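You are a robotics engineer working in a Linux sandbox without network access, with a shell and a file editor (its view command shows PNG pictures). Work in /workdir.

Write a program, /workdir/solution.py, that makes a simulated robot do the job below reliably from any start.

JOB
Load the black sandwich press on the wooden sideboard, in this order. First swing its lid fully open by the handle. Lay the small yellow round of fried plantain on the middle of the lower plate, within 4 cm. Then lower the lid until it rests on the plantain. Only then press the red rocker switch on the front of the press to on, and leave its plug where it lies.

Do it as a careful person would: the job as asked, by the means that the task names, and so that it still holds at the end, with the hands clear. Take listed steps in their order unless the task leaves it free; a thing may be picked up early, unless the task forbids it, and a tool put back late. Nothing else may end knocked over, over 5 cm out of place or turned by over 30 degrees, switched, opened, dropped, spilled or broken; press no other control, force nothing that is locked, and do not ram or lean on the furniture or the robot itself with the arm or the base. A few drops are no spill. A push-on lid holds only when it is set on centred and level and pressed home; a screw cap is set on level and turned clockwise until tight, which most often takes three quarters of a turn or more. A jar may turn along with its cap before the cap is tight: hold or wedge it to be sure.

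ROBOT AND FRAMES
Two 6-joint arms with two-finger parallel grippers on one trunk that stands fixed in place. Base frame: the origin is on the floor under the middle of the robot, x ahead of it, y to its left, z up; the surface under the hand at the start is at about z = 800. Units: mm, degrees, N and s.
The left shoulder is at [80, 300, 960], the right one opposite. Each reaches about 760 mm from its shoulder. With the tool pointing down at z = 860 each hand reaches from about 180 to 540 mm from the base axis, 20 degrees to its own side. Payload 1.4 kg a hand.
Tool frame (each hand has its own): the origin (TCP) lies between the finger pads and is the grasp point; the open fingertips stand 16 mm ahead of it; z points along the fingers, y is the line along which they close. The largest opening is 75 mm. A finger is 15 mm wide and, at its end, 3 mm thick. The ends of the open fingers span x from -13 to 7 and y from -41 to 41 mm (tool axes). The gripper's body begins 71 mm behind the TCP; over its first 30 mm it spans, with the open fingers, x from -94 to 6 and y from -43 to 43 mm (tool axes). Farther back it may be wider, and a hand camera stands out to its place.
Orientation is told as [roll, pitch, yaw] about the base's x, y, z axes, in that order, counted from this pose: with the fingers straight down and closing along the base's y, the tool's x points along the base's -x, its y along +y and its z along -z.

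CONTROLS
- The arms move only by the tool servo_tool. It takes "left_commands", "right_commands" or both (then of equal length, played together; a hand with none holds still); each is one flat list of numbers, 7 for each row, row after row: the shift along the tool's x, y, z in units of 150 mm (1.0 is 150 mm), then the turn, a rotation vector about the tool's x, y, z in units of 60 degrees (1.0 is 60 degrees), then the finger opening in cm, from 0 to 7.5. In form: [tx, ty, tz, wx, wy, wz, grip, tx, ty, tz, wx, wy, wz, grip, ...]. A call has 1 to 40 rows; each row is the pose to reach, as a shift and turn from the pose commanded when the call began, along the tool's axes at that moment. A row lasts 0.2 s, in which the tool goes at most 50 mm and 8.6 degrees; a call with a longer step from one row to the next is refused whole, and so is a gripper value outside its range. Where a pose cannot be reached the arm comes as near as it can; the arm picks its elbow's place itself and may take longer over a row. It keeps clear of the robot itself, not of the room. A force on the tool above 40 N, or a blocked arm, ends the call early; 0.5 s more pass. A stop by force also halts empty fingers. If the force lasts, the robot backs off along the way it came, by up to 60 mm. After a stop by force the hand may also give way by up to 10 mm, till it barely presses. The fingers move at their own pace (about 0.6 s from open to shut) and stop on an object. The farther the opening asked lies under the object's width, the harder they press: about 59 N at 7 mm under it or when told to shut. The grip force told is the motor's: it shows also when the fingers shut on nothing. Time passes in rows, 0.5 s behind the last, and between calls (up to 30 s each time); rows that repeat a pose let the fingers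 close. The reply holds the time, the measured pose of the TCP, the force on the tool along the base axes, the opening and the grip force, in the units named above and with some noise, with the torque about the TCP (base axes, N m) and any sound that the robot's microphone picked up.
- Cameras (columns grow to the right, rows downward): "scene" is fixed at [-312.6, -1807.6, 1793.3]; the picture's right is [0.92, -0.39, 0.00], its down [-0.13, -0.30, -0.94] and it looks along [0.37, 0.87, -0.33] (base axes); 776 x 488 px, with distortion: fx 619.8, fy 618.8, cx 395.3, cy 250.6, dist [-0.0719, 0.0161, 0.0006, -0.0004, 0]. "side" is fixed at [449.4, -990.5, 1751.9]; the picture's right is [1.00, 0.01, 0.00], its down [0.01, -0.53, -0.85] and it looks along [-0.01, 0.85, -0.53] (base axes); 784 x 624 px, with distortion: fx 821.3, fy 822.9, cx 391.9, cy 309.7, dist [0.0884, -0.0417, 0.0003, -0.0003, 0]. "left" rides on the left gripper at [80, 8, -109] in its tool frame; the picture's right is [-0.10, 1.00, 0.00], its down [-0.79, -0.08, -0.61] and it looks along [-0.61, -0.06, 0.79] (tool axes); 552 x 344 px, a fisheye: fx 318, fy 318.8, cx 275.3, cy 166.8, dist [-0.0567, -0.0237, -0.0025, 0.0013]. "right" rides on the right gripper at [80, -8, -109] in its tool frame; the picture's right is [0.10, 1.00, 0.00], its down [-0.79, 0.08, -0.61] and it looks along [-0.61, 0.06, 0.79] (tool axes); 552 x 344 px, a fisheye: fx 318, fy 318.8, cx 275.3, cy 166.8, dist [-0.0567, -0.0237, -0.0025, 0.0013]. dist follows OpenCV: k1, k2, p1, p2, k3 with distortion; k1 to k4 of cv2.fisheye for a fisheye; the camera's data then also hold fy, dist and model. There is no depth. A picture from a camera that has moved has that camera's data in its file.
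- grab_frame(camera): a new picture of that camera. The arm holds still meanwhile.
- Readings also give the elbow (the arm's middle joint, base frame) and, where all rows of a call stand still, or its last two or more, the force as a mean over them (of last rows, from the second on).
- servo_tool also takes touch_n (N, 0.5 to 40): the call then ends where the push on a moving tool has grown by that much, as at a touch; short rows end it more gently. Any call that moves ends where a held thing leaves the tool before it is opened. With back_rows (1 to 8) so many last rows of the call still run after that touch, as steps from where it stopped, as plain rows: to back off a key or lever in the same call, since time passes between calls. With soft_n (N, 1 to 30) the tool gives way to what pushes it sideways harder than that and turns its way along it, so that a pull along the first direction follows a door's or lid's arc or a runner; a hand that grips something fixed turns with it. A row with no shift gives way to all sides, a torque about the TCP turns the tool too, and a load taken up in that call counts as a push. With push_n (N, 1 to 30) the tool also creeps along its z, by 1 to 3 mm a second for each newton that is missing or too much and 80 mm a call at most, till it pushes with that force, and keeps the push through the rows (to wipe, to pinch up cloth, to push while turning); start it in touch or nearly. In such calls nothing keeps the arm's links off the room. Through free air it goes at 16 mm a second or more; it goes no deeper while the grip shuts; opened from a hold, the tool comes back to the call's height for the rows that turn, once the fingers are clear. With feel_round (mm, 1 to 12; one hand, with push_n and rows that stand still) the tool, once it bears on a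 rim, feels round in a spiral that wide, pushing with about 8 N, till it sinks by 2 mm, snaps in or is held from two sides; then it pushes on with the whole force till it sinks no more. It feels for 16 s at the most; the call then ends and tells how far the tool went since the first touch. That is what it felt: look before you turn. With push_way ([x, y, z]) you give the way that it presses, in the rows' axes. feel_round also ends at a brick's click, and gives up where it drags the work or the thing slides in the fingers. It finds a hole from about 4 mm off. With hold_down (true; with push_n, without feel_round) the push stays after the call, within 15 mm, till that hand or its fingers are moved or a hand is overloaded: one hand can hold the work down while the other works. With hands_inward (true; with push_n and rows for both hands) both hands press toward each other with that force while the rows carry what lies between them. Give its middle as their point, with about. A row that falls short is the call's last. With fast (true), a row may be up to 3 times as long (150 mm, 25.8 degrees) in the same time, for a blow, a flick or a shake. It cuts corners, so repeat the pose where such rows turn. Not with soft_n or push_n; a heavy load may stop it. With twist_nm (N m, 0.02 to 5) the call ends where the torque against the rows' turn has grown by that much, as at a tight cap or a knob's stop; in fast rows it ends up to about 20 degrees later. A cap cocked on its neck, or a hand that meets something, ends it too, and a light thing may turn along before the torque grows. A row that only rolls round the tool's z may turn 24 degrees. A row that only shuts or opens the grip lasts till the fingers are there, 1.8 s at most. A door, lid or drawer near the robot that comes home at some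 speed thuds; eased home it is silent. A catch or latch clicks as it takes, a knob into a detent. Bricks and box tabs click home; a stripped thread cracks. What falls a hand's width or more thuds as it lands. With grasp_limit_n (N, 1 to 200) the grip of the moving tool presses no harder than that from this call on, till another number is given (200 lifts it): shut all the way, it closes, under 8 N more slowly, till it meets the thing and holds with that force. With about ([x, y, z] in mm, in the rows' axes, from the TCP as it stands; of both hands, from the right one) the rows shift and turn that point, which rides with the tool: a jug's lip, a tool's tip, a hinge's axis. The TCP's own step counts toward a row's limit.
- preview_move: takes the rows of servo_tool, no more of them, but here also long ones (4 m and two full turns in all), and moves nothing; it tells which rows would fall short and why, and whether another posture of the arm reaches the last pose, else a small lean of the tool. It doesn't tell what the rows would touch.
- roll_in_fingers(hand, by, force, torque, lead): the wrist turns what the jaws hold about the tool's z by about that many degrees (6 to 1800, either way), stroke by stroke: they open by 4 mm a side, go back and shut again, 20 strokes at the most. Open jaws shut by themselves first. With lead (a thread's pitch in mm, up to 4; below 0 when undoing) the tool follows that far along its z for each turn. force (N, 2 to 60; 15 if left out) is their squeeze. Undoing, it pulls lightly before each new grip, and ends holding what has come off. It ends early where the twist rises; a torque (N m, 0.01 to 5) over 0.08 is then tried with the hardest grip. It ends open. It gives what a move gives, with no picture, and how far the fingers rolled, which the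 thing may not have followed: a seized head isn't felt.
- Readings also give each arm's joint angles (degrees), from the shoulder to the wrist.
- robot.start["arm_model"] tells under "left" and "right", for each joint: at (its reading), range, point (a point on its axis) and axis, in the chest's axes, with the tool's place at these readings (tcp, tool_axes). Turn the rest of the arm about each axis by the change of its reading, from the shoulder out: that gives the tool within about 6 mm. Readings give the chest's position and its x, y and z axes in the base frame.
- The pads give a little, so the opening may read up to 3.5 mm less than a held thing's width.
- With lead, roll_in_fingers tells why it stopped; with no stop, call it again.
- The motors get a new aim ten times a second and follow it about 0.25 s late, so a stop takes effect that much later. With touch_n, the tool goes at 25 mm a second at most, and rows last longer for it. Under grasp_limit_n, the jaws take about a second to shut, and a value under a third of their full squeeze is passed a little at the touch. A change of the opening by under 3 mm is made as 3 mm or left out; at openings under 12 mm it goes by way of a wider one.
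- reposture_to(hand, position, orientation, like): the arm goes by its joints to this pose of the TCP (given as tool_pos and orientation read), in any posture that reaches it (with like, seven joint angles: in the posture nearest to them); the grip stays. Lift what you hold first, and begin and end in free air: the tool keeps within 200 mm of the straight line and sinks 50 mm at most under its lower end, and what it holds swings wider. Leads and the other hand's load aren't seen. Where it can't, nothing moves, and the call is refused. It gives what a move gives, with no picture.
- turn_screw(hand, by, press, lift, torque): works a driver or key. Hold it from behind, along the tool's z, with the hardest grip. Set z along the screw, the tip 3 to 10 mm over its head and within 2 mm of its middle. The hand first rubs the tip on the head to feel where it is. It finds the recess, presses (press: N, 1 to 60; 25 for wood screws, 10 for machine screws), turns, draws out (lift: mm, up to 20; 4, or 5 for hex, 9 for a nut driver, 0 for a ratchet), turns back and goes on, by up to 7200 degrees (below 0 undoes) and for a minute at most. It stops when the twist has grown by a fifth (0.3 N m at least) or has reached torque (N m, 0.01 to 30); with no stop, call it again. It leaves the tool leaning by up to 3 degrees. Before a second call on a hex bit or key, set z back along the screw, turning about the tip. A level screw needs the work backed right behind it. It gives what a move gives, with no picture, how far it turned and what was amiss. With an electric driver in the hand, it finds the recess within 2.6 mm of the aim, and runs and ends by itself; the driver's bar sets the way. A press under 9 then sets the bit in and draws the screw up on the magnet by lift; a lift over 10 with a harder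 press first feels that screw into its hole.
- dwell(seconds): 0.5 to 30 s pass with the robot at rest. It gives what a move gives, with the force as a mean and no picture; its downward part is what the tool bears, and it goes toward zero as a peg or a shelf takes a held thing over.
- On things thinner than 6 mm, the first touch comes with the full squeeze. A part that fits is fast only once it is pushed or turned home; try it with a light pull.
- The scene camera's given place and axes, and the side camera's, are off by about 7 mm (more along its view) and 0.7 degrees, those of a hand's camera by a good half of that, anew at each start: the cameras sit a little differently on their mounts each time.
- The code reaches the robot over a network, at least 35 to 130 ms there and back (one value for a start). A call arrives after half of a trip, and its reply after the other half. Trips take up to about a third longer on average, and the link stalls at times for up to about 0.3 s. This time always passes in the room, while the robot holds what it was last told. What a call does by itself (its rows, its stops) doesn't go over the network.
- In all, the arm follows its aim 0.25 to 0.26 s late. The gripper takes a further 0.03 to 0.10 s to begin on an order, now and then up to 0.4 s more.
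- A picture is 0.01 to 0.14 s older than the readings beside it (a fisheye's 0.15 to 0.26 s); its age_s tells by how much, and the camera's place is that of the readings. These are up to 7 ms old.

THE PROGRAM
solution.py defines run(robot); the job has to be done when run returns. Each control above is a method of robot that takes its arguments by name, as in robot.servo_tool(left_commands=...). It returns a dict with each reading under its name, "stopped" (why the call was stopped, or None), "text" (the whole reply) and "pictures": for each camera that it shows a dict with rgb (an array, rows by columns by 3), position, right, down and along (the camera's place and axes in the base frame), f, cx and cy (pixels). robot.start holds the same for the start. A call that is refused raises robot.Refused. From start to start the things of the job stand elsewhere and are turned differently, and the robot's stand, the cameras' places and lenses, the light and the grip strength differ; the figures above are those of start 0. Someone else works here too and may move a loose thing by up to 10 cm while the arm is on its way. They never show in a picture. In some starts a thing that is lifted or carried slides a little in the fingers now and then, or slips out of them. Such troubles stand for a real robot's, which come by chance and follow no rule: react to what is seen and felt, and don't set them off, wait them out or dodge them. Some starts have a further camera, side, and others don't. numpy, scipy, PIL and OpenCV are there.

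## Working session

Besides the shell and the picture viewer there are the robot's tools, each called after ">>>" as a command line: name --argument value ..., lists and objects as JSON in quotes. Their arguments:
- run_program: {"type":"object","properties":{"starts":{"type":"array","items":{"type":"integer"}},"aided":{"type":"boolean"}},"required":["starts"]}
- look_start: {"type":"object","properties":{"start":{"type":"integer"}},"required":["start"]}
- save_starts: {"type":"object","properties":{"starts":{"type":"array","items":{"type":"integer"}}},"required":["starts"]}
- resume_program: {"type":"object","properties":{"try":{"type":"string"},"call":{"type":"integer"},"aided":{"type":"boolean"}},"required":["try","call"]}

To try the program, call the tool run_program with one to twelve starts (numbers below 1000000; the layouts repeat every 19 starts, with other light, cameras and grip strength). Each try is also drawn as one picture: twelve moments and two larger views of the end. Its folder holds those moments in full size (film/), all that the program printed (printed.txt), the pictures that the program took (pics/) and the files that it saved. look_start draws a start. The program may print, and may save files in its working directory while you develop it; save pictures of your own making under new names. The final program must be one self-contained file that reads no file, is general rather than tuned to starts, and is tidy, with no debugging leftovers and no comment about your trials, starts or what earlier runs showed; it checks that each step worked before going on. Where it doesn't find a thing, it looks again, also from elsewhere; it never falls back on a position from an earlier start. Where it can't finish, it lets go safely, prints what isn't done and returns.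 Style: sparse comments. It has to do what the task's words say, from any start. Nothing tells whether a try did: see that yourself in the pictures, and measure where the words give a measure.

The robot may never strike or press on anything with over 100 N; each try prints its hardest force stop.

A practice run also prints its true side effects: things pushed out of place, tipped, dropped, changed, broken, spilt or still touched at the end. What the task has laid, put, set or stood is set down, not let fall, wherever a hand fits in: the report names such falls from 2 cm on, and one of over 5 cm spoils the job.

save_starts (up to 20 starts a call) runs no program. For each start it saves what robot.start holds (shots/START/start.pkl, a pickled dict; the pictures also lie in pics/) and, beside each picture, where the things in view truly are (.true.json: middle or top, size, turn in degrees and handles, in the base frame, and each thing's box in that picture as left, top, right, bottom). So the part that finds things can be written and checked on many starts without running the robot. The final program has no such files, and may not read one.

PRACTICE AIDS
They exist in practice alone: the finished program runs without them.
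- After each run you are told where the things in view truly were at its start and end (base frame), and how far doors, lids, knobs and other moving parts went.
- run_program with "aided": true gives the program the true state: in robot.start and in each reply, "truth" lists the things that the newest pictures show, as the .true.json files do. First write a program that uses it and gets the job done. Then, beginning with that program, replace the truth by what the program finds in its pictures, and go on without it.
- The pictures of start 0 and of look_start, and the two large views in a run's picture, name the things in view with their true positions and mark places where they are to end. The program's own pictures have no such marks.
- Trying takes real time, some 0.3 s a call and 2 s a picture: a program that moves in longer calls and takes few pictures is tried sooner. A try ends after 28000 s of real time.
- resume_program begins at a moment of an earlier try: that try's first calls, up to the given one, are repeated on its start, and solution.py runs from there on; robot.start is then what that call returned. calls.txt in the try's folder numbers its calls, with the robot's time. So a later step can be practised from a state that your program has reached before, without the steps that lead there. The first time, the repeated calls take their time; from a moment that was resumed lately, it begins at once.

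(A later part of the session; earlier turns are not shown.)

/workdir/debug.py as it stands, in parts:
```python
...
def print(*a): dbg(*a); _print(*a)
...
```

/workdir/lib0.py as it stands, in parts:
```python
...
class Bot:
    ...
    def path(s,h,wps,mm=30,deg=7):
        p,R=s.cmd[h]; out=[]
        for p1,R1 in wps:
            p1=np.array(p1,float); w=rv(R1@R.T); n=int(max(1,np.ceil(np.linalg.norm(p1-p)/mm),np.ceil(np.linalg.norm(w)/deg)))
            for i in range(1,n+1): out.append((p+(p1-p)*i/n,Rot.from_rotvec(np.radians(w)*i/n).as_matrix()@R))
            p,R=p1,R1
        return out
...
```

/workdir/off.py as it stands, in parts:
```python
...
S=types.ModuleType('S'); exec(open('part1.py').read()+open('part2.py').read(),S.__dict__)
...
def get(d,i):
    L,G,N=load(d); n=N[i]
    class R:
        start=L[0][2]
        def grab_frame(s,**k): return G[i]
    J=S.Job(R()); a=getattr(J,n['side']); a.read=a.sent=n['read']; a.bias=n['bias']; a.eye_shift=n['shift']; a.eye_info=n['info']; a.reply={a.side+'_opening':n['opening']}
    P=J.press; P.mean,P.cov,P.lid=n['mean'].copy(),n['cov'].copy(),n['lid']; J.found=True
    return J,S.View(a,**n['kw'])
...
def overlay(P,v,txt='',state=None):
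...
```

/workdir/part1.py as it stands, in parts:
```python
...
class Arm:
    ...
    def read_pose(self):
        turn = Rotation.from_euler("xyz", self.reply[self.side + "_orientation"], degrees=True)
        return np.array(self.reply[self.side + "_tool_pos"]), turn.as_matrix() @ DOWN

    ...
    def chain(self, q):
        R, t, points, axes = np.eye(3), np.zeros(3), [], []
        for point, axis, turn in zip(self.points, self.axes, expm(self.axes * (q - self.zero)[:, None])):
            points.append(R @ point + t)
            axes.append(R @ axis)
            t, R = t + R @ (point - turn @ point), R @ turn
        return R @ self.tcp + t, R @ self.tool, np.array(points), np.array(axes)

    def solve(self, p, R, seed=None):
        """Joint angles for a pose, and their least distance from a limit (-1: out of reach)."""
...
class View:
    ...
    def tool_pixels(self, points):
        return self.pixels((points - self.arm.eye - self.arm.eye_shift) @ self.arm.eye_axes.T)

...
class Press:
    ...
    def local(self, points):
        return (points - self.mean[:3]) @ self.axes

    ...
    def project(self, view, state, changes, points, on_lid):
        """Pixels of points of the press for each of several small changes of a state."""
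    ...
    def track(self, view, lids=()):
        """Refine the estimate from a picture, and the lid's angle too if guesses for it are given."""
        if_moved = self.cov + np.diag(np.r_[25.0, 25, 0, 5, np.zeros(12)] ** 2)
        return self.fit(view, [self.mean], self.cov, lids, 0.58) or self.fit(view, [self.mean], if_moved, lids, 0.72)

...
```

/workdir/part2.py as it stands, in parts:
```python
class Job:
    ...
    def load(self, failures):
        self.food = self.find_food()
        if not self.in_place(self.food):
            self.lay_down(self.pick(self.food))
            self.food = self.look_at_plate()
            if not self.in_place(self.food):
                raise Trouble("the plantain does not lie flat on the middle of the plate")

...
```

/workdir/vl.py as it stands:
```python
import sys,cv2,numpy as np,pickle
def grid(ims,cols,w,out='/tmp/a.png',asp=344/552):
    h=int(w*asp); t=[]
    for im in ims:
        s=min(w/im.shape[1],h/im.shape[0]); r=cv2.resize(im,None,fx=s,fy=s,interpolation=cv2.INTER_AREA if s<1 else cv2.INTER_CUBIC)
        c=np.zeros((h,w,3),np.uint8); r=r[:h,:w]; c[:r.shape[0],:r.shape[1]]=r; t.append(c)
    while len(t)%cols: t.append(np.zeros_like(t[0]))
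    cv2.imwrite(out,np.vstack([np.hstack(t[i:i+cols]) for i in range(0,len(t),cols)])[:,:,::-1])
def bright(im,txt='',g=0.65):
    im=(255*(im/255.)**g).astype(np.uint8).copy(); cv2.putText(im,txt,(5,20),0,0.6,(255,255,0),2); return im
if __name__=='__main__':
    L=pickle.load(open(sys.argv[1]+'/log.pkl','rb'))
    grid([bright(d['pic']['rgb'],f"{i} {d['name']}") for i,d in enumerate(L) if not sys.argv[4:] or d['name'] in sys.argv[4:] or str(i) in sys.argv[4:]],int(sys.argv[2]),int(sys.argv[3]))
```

>>> run_program --starts '[114,115,116,108,109,112,734512,291877]'

```text
start 114: the program ran to its end; ended at 157 s after 78 calls; force stops 0; side effects: none; picture: runs/016_start114/film.png
truly, at the start (base frame, mm): sandwich press plate middle [522.0, 63.0, 893.0], turned to -0.0 degrees (shut 0.0, open 100.0); fried plantain round middle [346.0, -134.0, 811.0], turned -71.0 degrees; sandwich press switch middle [611.0, -69.0, 828.0], turned to -7.0 degrees (shut -7.0, open 7.0); sandwich press plug middle [429.0, 270.0, 821.0], turned -90.0 degrees; sandwich press cord middle [453.0, 244.0, 837.0]; lantern switch middle [486.0, 380.0, 835.0], turned to -0.0 degrees (shut 0.0, open 44.0); lantern bail middle [504.0, 380.0, 978.0], turned to 0.1 degrees (shut -80.0, open 80.0); storm lantern middle [550.0, 380.0, 897.0], turned -90.0 degrees; sandwich press middle [526.0, 85.0, 834.0], turned -10.0 degrees; storm lantern cord middle [692.0, 285.0, 845.0]; top sideboard drawer middle [464.0, -100.0, 630.0], slid to 0.0 (shut 0.0, open 308.0); storm lantern plug middle [738.0, 250.0, 1000.0], turned -90.0 degrees; radio middle [602.0, -621.0, 896.0], turned -95.0 degrees; radio volume knob middle [546.0, -668.0, 856.0], turned to 0.0 degrees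 (shut 0.0, open 270.0); coin middle [394.0, -704.0, 811.0], turned 129.0 degrees; trinket dish middle [410.0, -720.0, 812.0], turned 90.0 degrees
truly, at the end (base frame, mm): sandwich press plate middle [523.0, 65.0, 905.0], turned to 5.0 degrees (shut 0.0, open 100.0); fried plantain round middle [525.0, 69.0, 869.0], turned -62.0 degrees; sandwich press switch middle [611.0, -68.0, 827.0], turned to 7.0 degrees (shut -7.0, open 7.0); sandwich press cord middle [453.0, 244.0, 837.0]; sandwich press plug middle [429.0, 270.0, 821.0], turned -90.0 degrees; sandwich press middle [526.0, 86.0, 834.0], turned -10.0 degrees; lantern bail middle [504.0, 380.0, 982.0], turned to -4.6 degrees (shut -80.0, open 80.0); radio middle [602.0, -621.0, 896.0], turned -95.0 degrees; lantern switch middle [486.0, 380.0, 835.0], turned to -0.0 degrees (shut 0.0, open 44.0); storm lantern middle [550.0, 380.0, 897.0], turned -90.0 degrees; top sideboard drawer middle [464.0, -100.0, 630.0], slid to 0.0 (shut 0.0, open 308.0); radio volume knob middle [546.0, -668.0, 856.0], turned to 0.0 degrees (shut 0.0, open 270.0); storm lantern plug middle [738.0, 250.0, 1000.0], turned -90.0 degrees
truly, parts that move: sandwich press plate turns from 0 (shut) to 100 (open) degrees: -0 at the start, -0 to 100 on the way, 5 at the end; sandwich press switch turns from -7 (shut) to 7 (open) degrees: -7 at the start, -7 to 7 on the way, 7 at the end; lantern switch turns from 0 (shut) to 44 (open) degrees: -0 at the start, -0 to -0 on the way, -0 at the end; lantern bail turns from -80 (shut) to 80 (open) degrees: 0.1 at the start, -4.6 to 0.1 on the way, -4.6 at the end; top sideboard drawer slides from 0 (shut) to 308 (open) mm: 0 at the start, 0 to 0 on the way, 0 at the end; radio volume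 knob turns from 0 (shut) to 270 (open) degrees: 0 at the start, 0 to 0 on the way, 0 at the end; middle sideboard drawer slides from 0 (shut) to 308 (open) mm: 0 at the start, 0 to 0 on the way, 0 at the end
The press is loaded, shut on the plantain and switched on.

start 115: the program ran to its end; ended at 161 s after 82 calls; force stops 0; side effects: none; picture: runs/016_start115/film.png
truly, at the start (base frame, mm): sandwich press plate middle [522.0, 63.0, 893.0], turned to -0.0 degrees (shut 0.0, open 100.0); fried plantain round middle [435.0, -140.0, 811.0], turned 115.0 degrees; sandwich press switch middle [611.0, -69.0, 828.0], turned to -7.0 degrees (shut -7.0, open 7.0); sandwich press plug middle [429.0, 270.0, 821.0], turned -90.0 degrees; sandwich press cord middle [453.0, 244.0, 837.0]; lantern bail middle [504.0, 380.0, 978.0], turned to 0.1 degrees (shut -80.0, open 80.0); storm lantern middle [550.0, 380.0, 897.0], turned -90.0 degrees; sandwich press middle [526.0, 85.0, 834.0], turned -10.0 degrees; storm lantern cord middle [692.0, 285.0, 845.0]; top sideboard drawer middle [464.0, -100.0, 630.0], slid to 0.0 (shut 0.0, open 308.0); storm lantern plug middle [738.0, 250.0, 1000.0], turned -90.0 degrees; radio middle [602.0, -621.0, 896.0], turned -95.0 degrees; radio volume knob middle [546.0, -668.0, 856.0], turned to 0.0 degrees (shut 0.0, open 270.0); coin middle [394.0, -704.0, 811.0], turned 129.0 degrees; trinket dish middle [410.0, -720.0, 812.0], turned 90.0 degrees; door key middle [410.0, -720.0, 812.0], turned 120.0 degrees
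truly, at the end (base frame, mm): sandwich press plate middle [523.0, 65.0, 905.0], turned to 5.1 degrees (shut 0.0, open 100.0); fried plantain round middle [521.0, 67.0, 869.0], turned 130.0 degrees; sandwich press switch middle [611.0, -68.0, 827.0], turned to 7.0 degrees (shut -7.0, open 7.0); sandwich press cord middle [453.0, 245.0, 837.0]; sandwich press plug middle [429.0, 270.0, 821.0], turned -90.0 degrees; sandwich press middle [526.0, 86.0, 834.0], turned -10.0 degrees; lantern bail middle [504.0, 380.0, 982.0], turned to -4.2 degrees (shut -80.0, open 80.0); radio middle [602.0, -621.0, 896.0], turned -95.0 degrees; lantern switch middle [486.0, 380.0, 835.0], turned to -0.0 degrees (shut 0.0, open 44.0); storm lantern middle [550.0, 380.0, 897.0], turned -90.0 degrees; top sideboard drawer middle [464.0, -100.0, 630.0], slid to 0.0 (shut 0.0, open 308.0); radio volume knob middle [546.0, -668.0, 856.0], turned to 0.0 degrees (shut 0.0, open 270.0); storm lantern plug middle [738.0, 250.0, 1000.0], turned -90.0 degrees
truly, parts that move: sandwich press plate turns from 0 (shut) to 100 (open) degrees: -0 at the start, -0 to 100 on the way, 5.1 at the end; sandwich press switch turns from -7 (shut) to 7 (open) degrees: -7 at the start, -7 to 7 on the way, 7 at the end; lantern bail turns from -80 (shut) to 80 (open) degrees: 0.1 at the start, -4.2 to 0.1 on the way, -4.2 at the end; top sideboard drawer slides from 0 (shut) to 308 (open) mm: 0 at the start, 0 to 0 on the way, 0 at the end; radio volume knob turns from 0 (shut) to 270 (open) degrees: 0 at the start, 0 to 0 on the way, 0 at the end; lantern switch turns from 0 (shut) to 44 (open) degrees: -0 at the start, -0 to -0 on the way, -0 at the end; middle sideboard drawer slides from 0 (shut) to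 308 (open) mm: 0 at the start, 0 to 0 on the way, 0 at the end
The press is loaded, shut on the plantain and switched on.

start 116: the program ran to its end; ended at 163 s after 81 calls; force stops 0; side effects: none; picture: runs/016_start116/film.png
truly, at the start (base frame, mm): sandwich press plate middle [522.0, 113.0, 893.0], turned to -0.0 degrees (shut 0.0, open 100.0); fried plantain round middle [349.0, -226.0, 811.0], turned 94.0 degrees; sandwich press switch middle [611.0, -19.0, 828.0], turned to -7.0 degrees (shut -7.0, open 7.0); sandwich press plug middle [429.0, 320.0, 821.0], turned -90.0 degrees; sandwich press cord middle [453.0, 294.0, 837.0]; lantern switch middle [486.0, 430.0, 835.0], turned to -0.0 degrees (shut 0.0, open 44.0); lantern bail middle [504.0, 430.0, 978.0], turned to 0.1 degrees (shut -80.0, open 80.0); storm lantern middle [550.0, 430.0, 897.0], turned -90.0 degrees; sandwich press middle [526.0, 135.0, 834.0], turned -10.0 degrees; radio middle [602.0, -571.0, 896.0], turned -95.0 degrees; radio volume knob middle [546.0, -618.0, 856.0], turned to 0.0 degrees (shut 0.0, open 270.0); coin middle [394.0, -654.0, 811.0], turned 129.0 degrees; top sideboard drawer middle [464.0, -50.0, 630.0], slid to 0.0 (shut 0.0, open 308.0); trinket dish middle [410.0, -670.0, 812.0], turned 90.0 degrees; door key middle [410.0, -670.0, 812.0], turned 120.0 degrees; coin middle [432.0, -670.0, 809.0], turned 170.0 degrees
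truly, at the end (base frame, mm): sandwich press plate middle [523.0, 115.0, 906.0], turned to 5.2 degrees (shut 0.0, open 100.0); fried plantain round middle [523.0, 120.0, 869.0], turned 122.0 degrees; sandwich press switch middle [611.0, -18.0, 827.0], turned to 7.0 degrees (shut -7.0, open 7.0); sandwich press cord middle [453.0, 295.0, 837.0]; sandwich press plug middle [429.0, 320.0, 821.0], turned -90.0 degrees; sandwich press middle [526.0, 136.0, 834.0], turned -10.0 degrees; lantern bail middle [504.0, 430.0, 978.0], turned to 0.1 degrees (shut -80.0, open 80.0); radio middle [602.0, -571.0, 896.0], turned -95.0 degrees; lantern switch middle [486.0, 430.0, 835.0], turned to -0.0 degrees (shut 0.0, open 44.0); storm lantern middle [550.0, 430.0, 897.0], turned -90.0 degrees; top sideboard drawer middle [464.0, -50.0, 630.0], slid to 0.0 (shut 0.0, open 308.0); radio volume knob middle [546.0, -618.0, 856.0], turned to 0.0 degrees (shut 0.0, open 270.0); storm lantern plug middle [738.0, 300.0, 1000.0], turned -90.0 degrees
truly, parts that move: sandwich press plate turns from 0 (shut) to 100 (open) degrees: -0 at the start, -0 to 100 on the way, 5.2 at the end; sandwich press switch turns from -7 (shut) to 7 (open) degrees: -7 at the start, -7 to 7 on the way, 7 at the end; lantern switch turns from 0 (shut) to 44 (open) degrees: -0 at the start, -0 to -0 on the way, -0 at the end; lantern bail turns from -80 (shut) to 80 (open) degrees: 0.1 at the start, 0.1 to 0.1 on the way, 0.1 at the end; radio volume knob turns from 0 (shut) to 270 (open) degrees: 0 at the start, 0 to 0 on the way, 0 at the end; top sideboard drawer slides from 0 (shut) to 308 (open) mm: 0 at the start, 0 to 0 on the way, 0 at the end; radio tuning knob turns from 0 (shut) to 270 (open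) degrees: 0 at the start, 0 to 0 on the way, 0 at the end; middle sideboard drawer slides from 0 (shut) to 308 (open) mm: 0 at the start, 0 to 0 on the way, 0 at the end
The press is loaded, shut on the plantain and switched on.

start 108: the program ran to its end; ended at 253 s after 138 calls; force stops 0; side effects: none; picture: runs/016_start108/film.png
truly, at the start (base frame, mm): sandwich press plate middle [522.0, 113.0, 893.0], turned to -0.0 degrees (shut 0.0, open 100.0); fried plantain round middle [383.0, -227.0, 811.0], turned 13.0 degrees; sandwich press switch middle [611.0, -19.0, 828.0], turned to -7.0 degrees (shut -7.0, open 7.0); sandwich press plug middle [429.0, 320.0, 821.0], turned -90.0 degrees; sandwich press cord middle [453.0, 294.0, 837.0]; lantern switch middle [486.0, 430.0, 835.0], turned to -0.0 degrees (shut 0.0, open 44.0); lantern bail middle [504.0, 430.0, 978.0], turned to 0.1 degrees (shut -80.0, open 80.0); storm lantern middle [550.0, 430.0, 897.0], turned -90.0 degrees; sandwich press middle [526.0, 135.0, 834.0], turned -10.0 degrees; radio middle [602.0, -571.0, 896.0], turned -95.0 degrees; radio volume knob middle [546.0, -618.0, 856.0], turned to 0.0 degrees (shut 0.0, open 270.0); top sideboard drawer middle [464.0, -50.0, 630.0], slid to 0.0 (shut 0.0, open 308.0); coin middle [394.0, -654.0, 811.0], turned 129.0 degrees; trinket dish middle [410.0, -670.0, 812.0], turned 90.0 degrees; door key middle [410.0, -670.0, 812.0], turned 120.0 degrees; coin middle [432.0, -670.0, 809.0], turned 170.0 degrees
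truly, at the end (base frame, mm): sandwich press plate middle [523.0, 117.0, 905.0], turned to 5.1 degrees (shut 0.0, open 100.0); fried plantain round middle [521.0, 119.0, 869.0], turned 44.0 degrees; sandwich press switch middle [612.0, -16.0, 827.0], turned to 7.0 degrees (shut -7.0, open 7.0); sandwich press cord middle [452.0, 295.0, 837.0]; sandwich press plug middle [428.0, 320.0, 821.0], turned -90.0 degrees; sandwich press middle [526.0, 137.0, 834.0], turned -9.0 degrees; lantern bail middle [504.0, 430.0, 978.0], turned to 0.1 degrees (shut -80.0, open 80.0); radio middle [602.0, -571.0, 896.0], turned -95.0 degrees; lantern switch middle [486.0, 430.0, 835.0], turned to -0.0 degrees (shut 0.0, open 44.0); storm lantern middle [550.0, 430.0, 897.0], turned -90.0 degrees; top sideboard drawer middle [464.0, -50.0, 630.0], slid to 0.0 (shut 0.0, open 308.0); radio volume knob middle [546.0, -618.0, 856.0], turned to 0.0 degrees (shut 0.0, open 270.0); storm lantern plug middle [738.0, 300.0, 1000.0], turned -90.0 degrees
truly, parts that move: sandwich press plate turns from 0 (shut) to 100 (open) degrees: -0 at the start, -0 to 100 on the way, 5.1 at the end; sandwich press switch turns from -7 (shut) to 7 (open) degrees: -7 at the start, -7 to 7 on the way, 7 at the end; lantern switch turns from 0 (shut) to 44 (open) degrees: -0 at the start, -0 to -0 on the way, -0 at the end; lantern bail turns from -80 (shut) to 80 (open) degrees: 0.1 at the start, 0.1 to 0.1 on the way, 0.1 at the end; radio volume knob turns from 0 (shut) to 270 (open) degrees: 0 at the start, 0 to 0 on the way, 0 at the end; top sideboard drawer slides from 0 (shut) to 308 (open) mm: 0 at the start, 0 to 0 on the way, 0 at the end; radio tuning knob turns from 0 (shut) to 270 (open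) degrees: 0 at the start, 0 to 0 on the way, 0 at the end; middle sideboard drawer slides from 0 (shut) to 308 (open) mm: 0 at the start, 0 to 0 on the way, 0 at the end
Trying again to switch the press on: the switch did not go over.
Trying again to switch the press on: the switch did not go over.
The press is loaded, shut on the plantain and switched on.

start 109: the program ran to its end; ended at 174 s after 90 calls; force stops 0; side effects: none; picture: runs/016_start109/film.png
truly, at the start (base frame, mm): sandwich press plate middle [522.0, 113.0, 893.0], turned to -0.0 degrees (shut 0.0, open 100.0); fried plantain round middle [433.0, -267.0, 811.0], turned -49.0 degrees; sandwich press switch middle [611.0, -19.0, 828.0], turned to -7.0 degrees (shut -7.0, open 7.0); sandwich press plug middle [429.0, 320.0, 821.0], turned -90.0 degrees; sandwich press cord middle [453.0, 294.0, 837.0]; lantern switch middle [486.0, 430.0, 835.0], turned to -0.0 degrees (shut 0.0, open 44.0); lantern bail middle [504.0, 430.0, 978.0], turned to 0.1 degrees (shut -80.0, open 80.0); storm lantern middle [550.0, 430.0, 897.0], turned -90.0 degrees; sandwich press middle [526.0, 135.0, 834.0], turned -10.0 degrees; radio middle [602.0, -571.0, 896.0], turned -95.0 degrees; radio volume knob middle [546.0, -618.0, 856.0], turned to 0.0 degrees (shut 0.0, open 270.0); coin middle [394.0, -654.0, 811.0], turned 129.0 degrees; top sideboard drawer middle [464.0, -50.0, 630.0], slid to 0.0 (shut 0.0, open 308.0); trinket dish middle [410.0, -670.0, 812.0], turned 90.0 degrees; door key middle [410.0, -670.0, 812.0], turned 120.0 degrees; coin middle [432.0, -670.0, 809.0], turned 170.0 degrees
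truly, at the end (base frame, mm): sandwich press plate middle [523.0, 115.0, 905.0], turned to 5.0 degrees (shut 0.0, open 100.0); fried plantain round middle [522.0, 119.0, 869.0], turned -12.0 degrees; sandwich press switch middle [611.0, -18.0, 827.0], turned to 7.0 degrees (shut -7.0, open 7.0); sandwich press cord middle [453.0, 295.0, 837.0]; sandwich press plug middle [429.0, 320.0, 821.0], turned -90.0 degrees; sandwich press middle [526.0, 136.0, 834.0], turned -10.0 degrees; lantern bail middle [504.0, 430.0, 978.0], turned to 0.1 degrees (shut -80.0, open 80.0); radio middle [602.0, -571.0, 896.0], turned -95.0 degrees; lantern switch middle [486.0, 430.0, 835.0], turned to -0.0 degrees (shut 0.0, open 44.0); storm lantern middle [550.0, 430.0, 897.0], turned -90.0 degrees; top sideboard drawer middle [464.0, -50.0, 630.0], slid to 0.0 (shut 0.0, open 308.0); radio volume knob middle [546.0, -618.0, 856.0], turned to 0.0 degrees (shut 0.0, open 270.0); storm lantern plug middle [738.0, 300.0, 1000.0], turned -90.0 degrees
truly, parts that move: sandwich press plate turns from 0 (shut) to 100 (open) degrees: -0 at the start, -0 to 100 on the way, 5 at the end; sandwich press switch turns from -7 (shut) to 7 (open) degrees: -7 at the start, -7 to 7 on the way, 7 at the end; lantern switch turns from 0 (shut) to 44 (open) degrees: -0 at the start, -0 to -0 on the way, -0 at the end; lantern bail turns from -80 (shut) to 80 (open) degrees: 0.1 at the start, 0.1 to 0.1 on the way, 0.1 at the end; radio volume knob turns from 0 (shut) to 270 (open) degrees: 0 at the start, 0 to 0 on the way, 0 at the end; top sideboard drawer slides from 0 (shut) to 308 (open) mm: 0 at the start, 0 to 0 on the way, 0 at the end; radio tuning knob turns from 0 (shut) to 270 (open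) degrees: 0 at the start, 0 to 0 on the way, 0 at the end
The press is loaded, shut on the plantain and switched on.

start 112: the program ran to its end; ended at 195 s after 103 calls; force stops 0; side effects: none; picture: runs/016_start112/film.png
truly, at the start (base frame, mm): sandwich press plate middle [522.0, 63.0, 893.0], turned to -0.0 degrees (shut 0.0, open 100.0); fried plantain round middle [393.0, -135.0, 811.0], turned 117.0 degrees; sandwich press switch middle [611.0, -69.0, 828.0], turned to -7.0 degrees (shut -7.0, open 7.0); sandwich press plug middle [429.0, 270.0, 821.0], turned -90.0 degrees; sandwich press cord middle [453.0, 244.0, 837.0]; lantern bail middle [504.0, 380.0, 978.0], turned to 0.1 degrees (shut -80.0, open 80.0); storm lantern middle [550.0, 380.0, 897.0], turned -90.0 degrees; sandwich press middle [526.0, 85.0, 834.0], turned -10.0 degrees; storm lantern cord middle [692.0, 285.0, 845.0]; top sideboard drawer middle [464.0, -100.0, 630.0], slid to 0.0 (shut 0.0, open 308.0); storm lantern plug middle [738.0, 250.0, 1000.0], turned -90.0 degrees; radio middle [602.0, -621.0, 896.0], turned -95.0 degrees; radio volume knob middle [546.0, -668.0, 856.0], turned to 0.0 degrees (shut 0.0, open 270.0); trinket dish middle [410.0, -720.0, 812.0], turned 90.0 degrees; radio tuning knob middle [542.0, -715.0, 856.0], turned to 0.0 degrees (shut 0.0, open 270.0)
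truly, at the end (base frame, mm): sandwich press plate middle [523.0, 65.0, 905.0], turned to 5.1 degrees (shut 0.0, open 100.0); fried plantain round middle [522.0, 67.0, 869.0], turned 129.0 degrees; sandwich press switch middle [611.0, -68.0, 827.0], turned to 7.0 degrees (shut -7.0, open 7.0); sandwich press cord middle [453.0, 245.0, 837.0]; sandwich press plug middle [429.0, 270.0, 821.0], turned -90.0 degrees; sandwich press middle [526.0, 86.0, 834.0], turned -10.0 degrees; lantern bail middle [505.0, 380.0, 984.0], turned to -7.7 degrees (shut -80.0, open 80.0); radio middle [602.0, -621.0, 896.0], turned -95.0 degrees; storm lantern middle [550.0, 380.0, 897.0], turned -90.0 degrees; top sideboard drawer middle [464.0, -100.0, 630.0], slid to 0.0 (shut 0.0, open 308.0); radio volume knob middle [546.0, -668.0, 856.0], turned to 0.0 degrees (shut 0.0, open 270.0); storm lantern plug middle [738.0, 250.0, 1000.0], turned -90.0 degrees
truly, parts that move: sandwich press plate turns from 0 (shut) to 100 (open) degrees: -0 at the start, -0 to 100 on the way, 5.1 at the end; sandwich press switch turns from -7 (shut) to 7 (open) degrees: -7 at the start, -7 to 7 on the way, 7 at the end; lantern bail turns from -80 (shut) to 80 (open) degrees: 0.1 at the start, -7.7 to 0.1 on the way, -7.7 at the end; top sideboard drawer slides from 0 (shut) to 308 (open) mm: 0 at the start, 0 to 0 on the way, 0 at the end; radio volume knob turns from 0 (shut) to 270 (open) degrees: 0 at the start, 0 to 0 on the way, 0 at the end; radio tuning knob turns from 0 (shut) to 270 (open) degrees: 0 at the start, 0 to 0 on the way, 0 at the end; lantern switch turns from 0 (shut) to 44 (open) degrees: -0 at the start, -0 to -0 on the way, -0 at the end; middle sideboard drawer slides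 from 0 (shut) to 308 (open) mm: 0 at the start, 0 to 0 on the way, 0 at the end
Trying again to switch the press on: the switch did not go over.
The press is loaded, shut on the plantain and switched on.

start 734512: the program ran to its end; ended at 168 s after 82 calls; force stops 0; side effects: none; picture: runs/016_start734512/film.png
truly, at the start (base frame, mm): sandwich press plate middle [522.0, 163.0, 893.0], turned to -0.0 degrees (shut 0.0, open 100.0); fried plantain round middle [442.0, -223.0, 811.0], turned 147.0 degrees; sandwich press switch middle [611.0, 31.0, 828.0], turned to -7.0 degrees (shut -7.0, open 7.0); sandwich press plug middle [429.0, 370.0, 821.0], turned -90.0 degrees; sandwich press cord middle [453.0, 344.0, 837.0]; sandwich press middle [526.0, 185.0, 834.0], turned -10.0 degrees; lantern switch middle [486.0, 480.0, 835.0], turned to -0.0 degrees (shut 0.0, open 44.0); lantern bail middle [504.0, 480.0, 978.0], turned to 0.1 degrees (shut -80.0, open 80.0); radio middle [602.0, -521.0, 896.0], turned -95.0 degrees; storm lantern middle [550.0, 480.0, 897.0], turned -90.0 degrees; radio volume knob middle [546.0, -568.0, 856.0], turned to 0.0 degrees (shut 0.0, open 270.0); coin middle [394.0, -604.0, 811.0], turned 129.0 degrees; trinket dish middle [410.0, -620.0, 812.0], turned 90.0 degrees; door key middle [410.0, -620.0, 812.0], turned 120.0 degrees; coin middle [432.0, -620.0, 809.0], turned 170.0 degrees; radio tuning knob middle [542.0, -615.0, 856.0], turned to 0.0 degrees (shut 0.0, open 270.0)
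truly, at the end (base frame, mm): sandwich press plate middle [523.0, 165.0, 905.0], turned to 4.8 degrees (shut 0.0, open 100.0); fried plantain round middle [521.0, 167.0, 869.0], turned -179.0 degrees; sandwich press switch middle [611.0, 32.0, 827.0], turned to 7.0 degrees (shut -7.0, open 7.0); sandwich press cord middle [453.0, 344.0, 837.0]; sandwich press plug middle [429.0, 370.0, 821.0], turned -90.0 degrees; sandwich press middle [526.0, 186.0, 834.0], turned -10.0 degrees; lantern bail middle [504.0, 480.0, 978.0], turned to 0.1 degrees (shut -80.0, open 80.0); lantern switch middle [486.0, 480.0, 835.0], turned to -0.0 degrees (shut 0.0, open 44.0); radio middle [602.0, -521.0, 896.0], turned -95.0 degrees; storm lantern middle [550.0, 480.0, 897.0], turned -90.0 degrees; top sideboard drawer middle [464.0, 0.0, 630.0], slid to 0.0 (shut 0.0, open 308.0); radio volume knob middle [546.0, -568.0, 856.0], turned to 0.0 degrees (shut 0.0, open 270.0); storm lantern plug middle [738.0, 350.0, 1000.0], turned -90.0 degrees
truly, parts that move: sandwich press plate turns from 0 (shut) to 100 (open) degrees: -0 at the start, -0 to 100 on the way, 4.8 at the end; sandwich press switch turns from -7 (shut) to 7 (open) degrees: -7 at the start, -7 to 7 on the way, 7 at the end; lantern switch turns from 0 (shut) to 44 (open) degrees: -0 at the start, -0 to -0 on the way, -0 at the end; lantern bail turns from -80 (shut) to 80 (open) degrees: 0.1 at the start, 0.1 to 0.1 on the way, 0.1 at the end; radio volume knob turns from 0 (shut) to 270 (open) degrees: 0 at the start, 0 to 0 on the way, 0 at the end; radio tuning knob turns from 0 (shut) to 270 (open) degrees: 0 at the start, 0 to 0 on the way, 0 at the end; top sideboard drawer slides from 0 (shut) to 308 (open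) mm: 0 at the start, 0 to 0 on the way, 0 at the end; middle sideboard drawer slides from 0 (shut) to 308 (open) mm: 0 at the start, 0 to 0 on the way, 0 at the end
The press is loaded, shut on the plantain and switched on.

start 291877: the program ran to its end; ended at 165 s after 81 calls; force stops 0; side effects: none; picture: runs/016_start291877/film.png
truly, at the start (base frame, mm): sandwich press plate middle [472.0, 63.0, 893.0], turned to -0.0 degrees (shut 0.0, open 100.0); fried plantain round middle [374.0, -207.0, 811.0], turned 55.0 degrees; sandwich press switch middle [561.0, -69.0, 828.0], turned to -7.0 degrees (shut -7.0, open 7.0); sandwich press plug middle [379.0, 270.0, 821.0], turned -90.0 degrees; sandwich press cord middle [403.0, 244.0, 837.0]; lantern switch middle [436.0, 380.0, 835.0], turned to -0.0 degrees (shut 0.0, open 44.0); lantern bail middle [454.0, 380.0, 978.0], turned to 0.1 degrees (shut -80.0, open 80.0); storm lantern middle [500.0, 380.0, 897.0], turned -90.0 degrees; sandwich press middle [476.0, 85.0, 834.0], turned -10.0 degrees; top sideboard drawer middle [414.0, -100.0, 630.0], slid to 0.0 (shut 0.0, open 308.0); storm lantern cord middle [642.0, 285.0, 845.0]; radio middle [552.0, -621.0, 896.0], turned -95.0 degrees; radio volume knob middle [496.0, -668.0, 856.0], turned to 0.0 degrees (shut 0.0, open 270.0); storm lantern plug middle [688.0, 250.0, 1000.0], turned -90.0 degrees; coin middle [344.0, -704.0, 811.0], turned 129.0 degrees; radio tuning knob middle [492.0, -715.0, 856.0], turned to 0.0 degrees (shut 0.0, open 270.0)
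truly, at the end (base frame, mm): sandwich press plate middle [473.0, 65.0, 905.0], turned to 5.0 degrees (shut 0.0, open 100.0); fried plantain round middle [473.0, 68.0, 869.0], turned 79.0 degrees; sandwich press switch middle [561.0, -68.0, 827.0], turned to 7.0 degrees (shut -7.0, open 7.0); sandwich press cord middle [403.0, 245.0, 837.0]; sandwich press plug middle [379.0, 270.0, 821.0], turned -90.0 degrees; sandwich press middle [476.0, 86.0, 834.0], turned -10.0 degrees; lantern bail middle [454.0, 380.0, 978.0], turned to 0.1 degrees (shut -80.0, open 80.0); radio middle [552.0, -621.0, 896.0], turned -95.0 degrees; lantern switch middle [436.0, 380.0, 835.0], turned to -0.0 degrees (shut 0.0, open 44.0); storm lantern middle [500.0, 380.0, 897.0], turned -90.0 degrees; top sideboard drawer middle [414.0, -100.0, 630.0], slid to 0.0 (shut 0.0, open 308.0); radio volume knob middle [496.0, -668.0, 856.0], turned to 0.0 degrees (shut 0.0, open 270.0); storm lantern plug middle [688.0, 250.0, 1000.0], turned -90.0 degrees
truly, parts that move: sandwich press plate turns from 0 (shut) to 100 (open) degrees: -0 at the start, -0 to 100 on the way, 5 at the end; sandwich press switch turns from -7 (shut) to 7 (open) degrees: -7 at the start, -7 to 7 on the way, 7 at the end; lantern switch turns from 0 (shut) to 44 (open) degrees: -0 at the start, -0 to -0 on the way, -0 at the end; lantern bail turns from -80 (shut) to 80 (open) degrees: 0.1 at the start, 0.1 to 0.1 on the way, 0.1 at the end; top sideboard drawer slides from 0 (shut) to 308 (open) mm: 0 at the start, 0 to 0 on the way, 0 at the end; radio volume knob turns from 0 (shut) to 270 (open) degrees: 0 at the start, 0 to 0 on the way, 0 at the end; radio tuning knob turns from 0 (shut) to 270 (open) degrees: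 0 at the start, 0 to 0 on the way, 0 at the end; middle sideboard drawer slides from 0 (shut) to 308 (open) mm: 0 at the start, 0 to 0 on the way, 0 at the end
The press is loaded, shut on the plantain and switched on.
```

View /workdir/runs/016_start112/film.png

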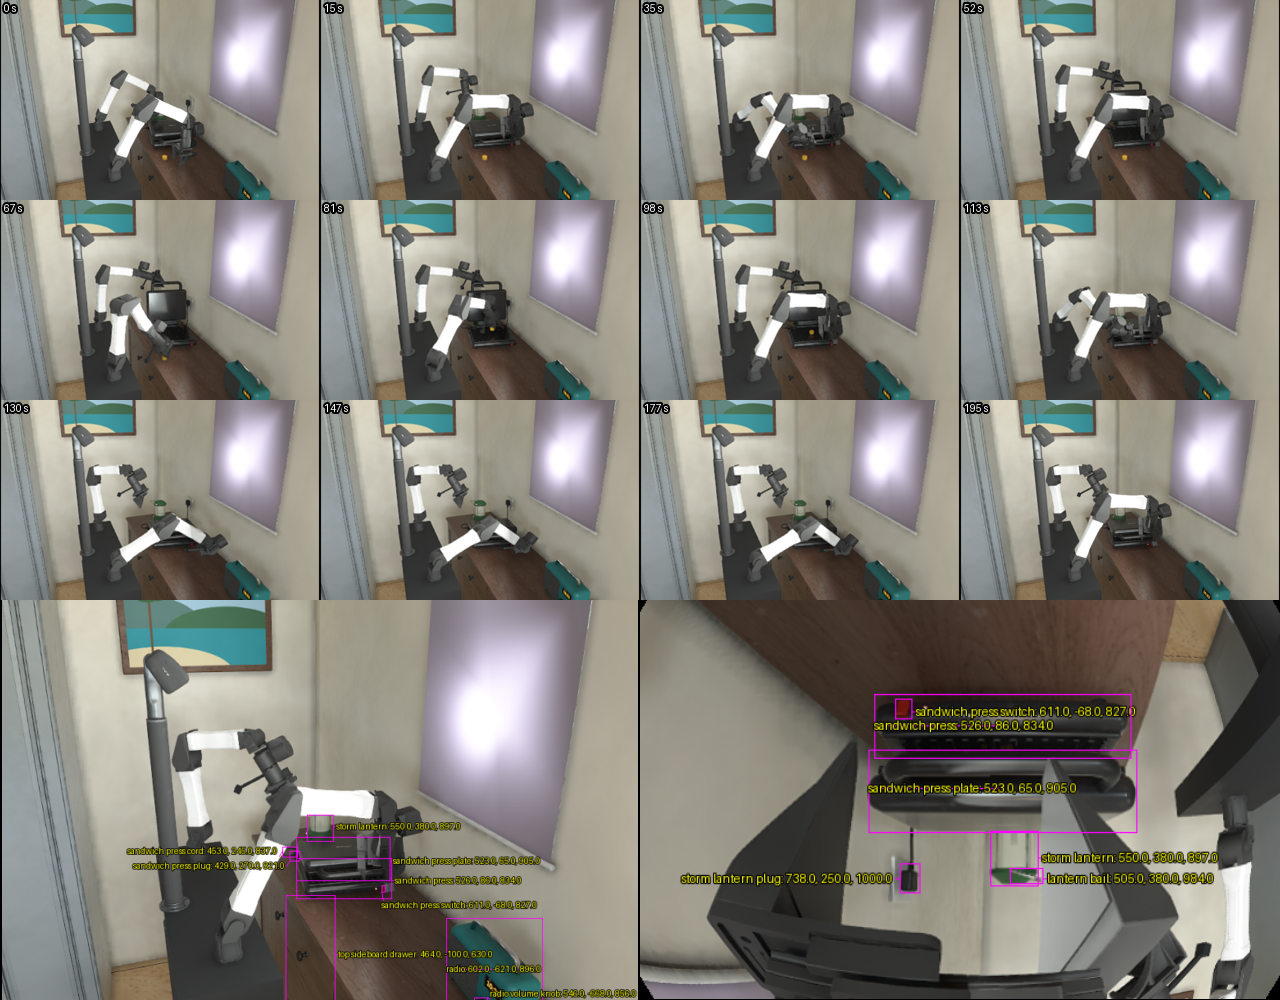

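```bash
cd /workdir && ls runs/016_start112/film; sed -n '/fit#15/,$p' runs/016_start108/dbg.txt; sed -n '/fit#15/,$p' runs/016_start112/dbg.txt; python - <<'E'
import json,glob
t=json.load(open(glob.glob('shots/17/pics/*side.true.json')[0]) if glob.glob('shots/17/pics/*side.true.json') else open(glob.glob('shots/17/pics/*scene.true.json')[0]))
t=t['things'] if isinstance(t,dict) else t
for x in t:
    if 'lantern' in x['name']: print(x)
E
```

```text
00_0s.png
01_15s.png
02_35s.png
03_52s.png
04_67s.png
05_81s.png
06_98s.png
07_113s.png
08_130s.png
09_147s.png
10_177s.png
11_195s.png
 fit#15 r 0.83/80 lid 5.2 [565.4 233.9 870.8 -12.3] b[-2.2  0.7 -0.6  2.4  1.9  3.9] 
 choose [616.6 -55.2 826.6] head 68 dip 24 gap 15 elbow 62
 fit#16 r 0.77/64 lid 5.5 [564.6 234.  871.3 -12.4] b[-2.3  0.7 -0.9  2.4  2.2  3.6] 
 fit#17 r 0.88/87 lid 5.8 [564.  233.5 871.6 -12.3] b[-2.2  0.6 -0.9  2.6  2.4  3.7] 
 settle r t145.4 miss [-0.   0.2 -0.4] F[-5.7 -1.9  2.7]
 settle r t149.9 miss [ 0.6  0.3 -0.4] F[-0.3 -0.7  0.5]
 settle r t151.1 miss [-0.1 -2.7 -0.9] F[-0.4 -1.6  1.2]
 settle r t152.3 miss [ 0.9 -5.4 -2.1] F[-6.5 -3.8  2. ]
 lamp#18 False
Trying again to switch the press on: the switch did not go over.
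 fit#19 r 0.80/77 lid 5.2 [563.7 233.6 871.6 -12.2] b[-2.2  0.7 -1.   2.8  2.1  3.9] 
 choose [615.2 -55.5 825.9] head 68 dip 24 gap 13 elbow 63
 fit#20 r 0.79/67 lid 5.5 [563.2 233.6 871.7 -12.1] b[-2.2  0.7 -1.   2.7  2.3  3.7] 
 fit#21 r 0.92/92 lid 5.7 [562.8 233.4 871.8 -12. ] b[-2.1  0.7 -1.1  2.8  2.3  3.7] 
 settle r t183.5 miss [-0.3  0.1  0.2] F[-5.6 -2.1  0.9]
 settle r t184.9 miss [0.4 0.2 0.6] F[-4.5 -1.5  2.1]
 settle r t186.1 miss [ 0.8 -2.9 -0.8] F[-5.8 -2.5  2.4]
 settle r t187.4 miss [ 2.3 -5.5 -1.6] F[-6.2 -4.3  1.9]
 lamp#22 False
Trying again to switch the press on: the switch did not go over.
 fit#23 r 0.77/75 lid 5.2 [562.6 233.7 871.8 -11.9] b[-2.2  0.8 -1.1  2.9  2.2  3.8] 
 choose [615.5 -55.2 829.1] head 68 dip 24 gap 15 elbow 62
 fit#24 r 0.71/59 lid 5.4 [562.2 233.6 871.9 -12. ] b[-2.1  0.8 -1.2  2.8  2.3  3.7] 
 fit#25 r 0.87/86 lid 5.7 [561.9 233.4 872.  -11.9] b[-2.1  0.7 -1.2  2.9  2.3  3.7] 
 settle r t225.1 miss [ 0.2  0.2 -1.8] F[ 2.1 -0.6  0.4]
 settle r t232.4 miss [-0.4  0.1 -0.8] F[-5.1 -1.   0.3]
 settle r t233.7 miss [ 1.1 -2.   3.4] F[-4.5 -1.3  2.2]
 settle r t234.9 miss [ 2.1 -5.   0.4] F[-6.5 -3.   1.4]
   NOTE 242.3 heard: click
 lamp#26 True
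The press is loaded, shut on the plantain and switched on.
 fit#15 r 0.90/88 lid 5.2 [546.1 196.7 870.7 -11. ] b[-0.8  0.8 -0.9  3.9  0.6  0.4] 
 choose [604.  -91.1 826.5] head 69 dip 24 gap 15 elbow 67
 fit#16 r 0.76/58 lid 5.5 [545.8 197.1 870.9 -11. ] b[-1.   0.8 -1.1  3.9  0.5  0.3] 
 fit#17 r 0.83/80 lid 5.7 [545.4 197.2 871.  -10.9] b[-1.   0.8 -1.1  3.9  0.5  0.2] 
 settle r t142.2 miss [-1.9  0.3 -4.4] F[-1.9 -0.5 -0.2]
 settle r t143.6 miss [-1.   0.1  0.5] F[-2.  -0.9 -0.1]
 settle r t144.8 miss [ 0.6 -1.2  3.4] F[-5.6 -1.9  1.2]
 settle r t145.9 miss [ 1.9 -4.   3.6] F[-5.4 -2.6  2. ]
 lamp#18 False
Trying again to switch the press on: the switch did not go over.
 fit#19 r 0.90/90 lid 5.3 [544.8 196.8 871.  -11. ] b[-0.9  1.  -1.1  4.   0.7  0.4] 
 choose [602.5 -91.1 825.3] head 69 dip 24 gap 13 elbow 68
 fit#20 r 0.76/61 lid 5.4 [544.8 197.  871.  -11. ] b[-0.9  0.9 -1.1  3.9  0.4  0.2] 
 fit#21 r 0.83/79 lid 5.6 [544.5 197.1 871.  -10.9] b[-0.9  0.9 -1.2  3.8  0.4  0.2] 
 settle r t177.2 miss [-0.4 -0.4 -0.7] F[-5.1 -1.1  1.4]
 settle r t178.6 miss [-0.2  0.2  0.4] F[-5.8 -0.9  1.7]
 settle r t179.7 miss [ 0.1 -1.1 -0.1] F[-6.8 -1.6  1.9]
 settle r t180.9 miss [ 2.  -4.1 -1.7] F[-5.9 -2.8  1.9]
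   NOTE 185.5 heard: click
 lamp#22 True
The press is loaded, shut on the plantain and switched on.
{'name': 'lantern bail', 'centre': [504.0, 380.0, 978.0], 'handles': [[481.0, 380.0, 982.0]], 'moves': 'turns', 'axis': [0.0, -1.0, 0.0], 'pivot': [550.0, 380.0, 970.0], 'now': 0.1, 'shut_open': [-80.0, 80.0]}
{'name': 'storm lantern', 'centre': [550.0, 380.0, 897.0], 'size': [104.0, 104.0, 195.0], 'yaw': -90.0, 'tilt': 0, 'foot_top_z': [800.0, 995.0]}
{'name': 'storm lantern cord', 'centre': [692.0, 285.0, 845.0], 'corners': [[602.0, 380.0, 820.0], [724.0, 239.0, 841.0], [727.0, 248.0, 927.0], [602.0, 380.0, 820.0]], 'top_z': 970.0, 'box': [75, 536, 135, 630]}
{'name': 'storm lantern plug', 'centre': [738.0, 250.0, 1000.0], 'size': [36.0, 40.0, 43.0], 'yaw': -90.0, 'tilt': 90, 'foot_top_z': [980.0, 1020.0], 'box': [41, 490, 88, 544]}
```

```bash
cd /workdir && export OMP_NUM_THREADS=1; cat > pushes.py <<'E'
import sys,pickle,numpy as np,off
from off import S
for d in sys.argv[1:]:
    L,G,N=off.load(d); print(d); gi=-1; cur=None
    for kind,k,x in L:
        if kind=='grab':
            gi+=1
            nxt=N[gi+1] if gi+1<len(N) else None
            cur=nxt if nxt and nxt['step']==3 and N[gi]['step']==3 and N[gi]['opening']<5 and nxt['opening']<5 else None
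            if cur:
                J,_=off.get(d,gi+1); a=J.right; P=J.press; rows=[]
                print(' after pic',gi)
        elif kind=='servo' and cur:
            a.reply=x; q=a.solve(*a.read_pose(),np.array(x['right_joint angles'])[a.used])[0]; p,R=a.chain(q+a.bias)[:2]
            t=P.local(p+R@S.TIP)-S.ROCKER_ON_SIDE; F=np.array(x['right_contact_force'])@P.axes
            if t[1]>-9: print('   %.1f'%x['t'],t,'F',F,x.get('heard') or '')
E
python pushes.py runs/016_start108 runs/016_start112 runs/016_start109; python - <<'E'
import pickle,numpy as np
for n in range(19):
    s=pickle.load(open(f'shots/{n}/start.pkl','rb')); print(n,np.round(s['left_tool_pos']),np.round(s['right_tool_pos']),end=' | ')
E
python - <<'E'
import sys; sys.path.insert(0,'/workdir')
import off,numpy as np,cv2
from vl import grid
ims=[]
for d,i in (('runs/016_start108',17),('runs/016_start108',26),('runs/016_start112',17),('runs/016_start109',17)):
    J,v=off.get(d,i); P=J.press; P.track(v); im=off.overlay(P,v,f'{d[-3:]} {i}')
    for q in P.project(v,np.r_[P.mean,np.zeros(6),P.lid],np.zeros((1,23)),np.array([off.S.ROCKER_ON_SIDE]),np.zeros(1))[0]: cv2.drawMarker(im,tuple((2*q+.5).round().astype(int)),(255,255,0),0,8)
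    q=v.tool_pixels(off.S.TIP); cv2.drawMarker(im,tuple((2*q+.5).round().astype(int)),(255,255,255),0,8)
    ims.append(im[60:360,380:860])
grid(ims,2,640)
E
```

```text
runs/016_start108
 after pic 16
 after pic 17
   146.8 [ 0.8 -7.4  1. ] F [-6.2 -2.6  2.4] 
   147.8 [ 0.8 -6.7  1.1] F [-4.8 -2.9  2.9] 
   148.9 [ 1.2 -6.4  1.4] F [-1.6 -1.2  1.9] 
   149.9 [ 0.5 -6.6 -0.3] F [-0.1 -0.7  0.5] 
   151.1 [ 0.6 -5.7 -0.9] F [-0.1 -1.6  1.2] 
   152.3 [ 2.3 -5.1 -2.2] F [-5.5 -5.1  2. ] 
   153.6 [ 2.2 -4.8 -3.8] F [-6.1 -6.3  2.5] 
   154.8 [ 1.8 -2.3 -5. ] F [-0.2 -4.2  1.1] 
   156.0 [ 0.6  0.3 -6.7] F [-0.9 -5.4  1. ] 
   157.2 [-2.1  4.4 -8.5] F [-4.  -6.6 -0.8] 
   158.4 [-2.4  4.7 -9.2] F [-0.3 -5.8  0.7] 
   159.6 [-2.6  2.  -9.4] F [ 1.4 -0.2  0.2] 
 after pic 20
 after pic 21
   184.9 [ 0.4 -6.7 -0.9] F [-4.1 -2.4  2.1] 
   186.1 [ 1.5 -5.7 -2.3] F [-5.2 -3.7  2.4] 
   187.4 [ 3.6 -4.9 -3.3] F [-5.2 -5.5  1.9] 
   188.6 [ 3.8 -3.1 -5.1] F [-4.9 -5.9  1.9] 
   190.0 [ 1.5  0.7 -6.9] F [ 4.5 -3.1 -0.2] 
   191.2 [ 0.7  1.4 -7.6] F [-3.7 -7.9  1.3] 
   192.4 [ 0.3  3.1 -8.5] F [-2.2 -6.9  1.7] 
   193.6 [-0.3  4.8 -8.8] F [ 0.8 -6.4  0.3] 
   194.8 [-2.4  5.7 -9.4] F [-0.  -7.7  0.4] 
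   196.0 [-2.9  6.3 -9.9] F [ 1.1 -9.1  1.6] 
   197.3 [ -3.6   6.8 -10.1] F [ -0.9 -11.5   2.2] 
   198.9 [-0.6  1.8 -9.6] F [-0.6 -1.2  0. ] 
 after pic 24
 after pic 25
   226.6 [-2.9 -8.3 -0.2] F [-3.4 -2.   0. ] 
   227.8 [ 2.8 -5.9  7.6] F [-6.4 -3.   1.8] 
   229.0 [ 1.8 -6.3  3.9] F [ 1.1 -0.2  2.2] 
   230.0 [-2.  -7.2 -2.8] F [ 2.2 -0.8  1.1] 
   231.2 [-1.8 -7.4 -2. ] F [-4.6 -2.1  0.3] 
   232.4 [-0.5 -7.   0.8] F [-4.8 -2.   0.3] 
   233.7 [ 1.5 -4.7  5. ] F [-4.1 -2.2  2.2] 
   234.9 [ 3.2 -4.4  1.9] F [-5.7 -4.3  1.4] 
   236.1 [ 3.5 -4.1  0.1] F [-2.  -5.   1.9] 
   237.3 [ 3.4 -3.5 -0.6] F [-7.1 -7.6  2.9] 
   238.6 [ 3.2 -3.  -0.4] F [-2.6 -7.3  2.5] 
   239.9 [ 2.7 -2.6 -0.8] F [ 0.1 -7.   1.4] 
   241.1 [ 2.3 -1.8 -0.6] F [-1.3 -9.   2.3] 
   242.3 [-0.2  2.6 -1.7] F [ 1.1 -8.3  1.5] click
   243.7 [ 0.7 -0.2 -5.5] F [-5.4 -3.   2.1] 
runs/016_start112
 after pic 16
 after pic 17
   143.6 [-1.1 -7.1  0.6] F [-1.8 -1.3 -0.1] 
   144.8 [ 0.8 -4.1  3.5] F [-5.1 -2.9  1.2] 
   145.9 [ 2.8 -3.6  3.6] F [-4.8 -3.6  2. ] 
   147.0 [ 4.  -3.   3.2] F [-3.8 -3.9  1.4] 
   148.2 [ 4.1 -2.5  2.8] F [-5.6 -5.7  3. ] 
   149.3 [ 3.6 -1.9  2.6] F [-2.6 -6.2  1.3] 
   150.5 [ 3.2 -1.5  2.1] F [ 0.  -7.1  1.2] 
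   151.6 [ 3.2 -0.8  2. ] F [ 1.1 -8.9  1.5] 
   152.7 [ 2.6 -0.4  1.8] F [ -0.5 -10.2   1.4] 
   154.1 [ 4.2 -3.8  1.1] F [-5.9 -3.2  0.4] 
 after pic 20
 after pic 21
   178.6 [-0.3 -6.9 -1. ] F [-5.5 -2.   1.7] 
   179.7 [ 0.3 -4.1 -1.5] F [-6.4 -2.9  1.9] 
   180.9 [ 2.8 -3.7 -3.2] F [-5.3 -3.9  1.9] 
   182.0 [ 4.4 -2.9 -3. ] F [-1.1 -5.1  1.5] 
   183.2 [ 4.6 -2.5 -3.1] F [-2.6 -6.4  0.8] 
   184.3 [ 4.1 -1.8 -3. ] F [-2.4 -6.3  2.3] 
   185.5 [-0.2  5.1 -7.1] F [ 1.6 -4.   1.2] click
   186.6 [ 1.7  2.5 -7.5] F [-3.7 -1.2  1.6] 
runs/016_start109
 after pic 16
 after pic 17
   152.8 [ 1.5 -7.   6.3] F [ 0.1 -1.2  0. ] 
   154.0 [ 1.8 -6.4  6.5] F [-0.1 -1.   1. ] 
   155.2 [ 0.2 -6.1  1.4] F [ 1.  -0.1  2. ] 
   156.1 [-1.  -6.9 -0.9] F [-0.5 -0.7  0.9] 
   157.1 [-0.9 -6.9 -1. ] F [-3.5 -1.8  1.7] 
   158.2 [ 0.3 -7.1 -1.3] F [ 0.9  0.6 -0.2] 
   159.3 [ 0.  -4.4 -0.6] F [-6.5 -2.7  1.8] 
   160.5 [ 1.4 -4.  -0.7] F [-6.6 -4.3  2.3] 
   161.8 [ 3.  -3.8 -1.9] F [ 2.9 -2.   0.4] 
   162.9 [ 2.2 -3.3 -2.9] F [ 0.4 -5.3  1.1] 
   164.1 [ 1.  -1.1 -4.3] F [-8.  -7.5  3.1] click
   165.1 [ 1.2 -0.2 -5.7] F [-3.3 -1.6  0. ] 
0 [397. 301. 885.] [ 398. -299.  884.] | 1 [396. 300. 886.] [ 397. -302.  884.] | 2 [306. 300. 885.] [ 397. -300.  884.] | 3 [302. 301. 888.] [ 398. -303.  884.] | 4 [294. 378. 885.] [ 397. -302.  884.] | 5 [292. 379. 886.] [ 399. -300.  885.] | 6 [307. 302. 885.] [ 397. -300.  884.] | 7 [307. 300. 886.] [ 398. -300.  885.] | 8 [305. 300. 885.] [ 397. -300.  885.] | 9 [306. 301. 884.] [ 396. -303.  884.] | 10 [306. 298. 885.] [ 397. -299.  884.] | 11 [294. 377. 885.] [ 397. -298.  884.] | 12 [305. 300. 885.] [ 394. -300.  884.] | 13 [303. 302. 890.] [ 398. -303.  884.] | 14 [303. 301. 892.] [ 397. -302.  884.] | 15 [308. 299. 886.] [ 397. -300.  885.]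 | 16 [305. 303. 885.] [ 396. -300.  884.] | 17 [398. 299. 886.] [ 399. -297.  885.] | 18 [303. 301. 890.] [ 398. -301.  884.] | 
```

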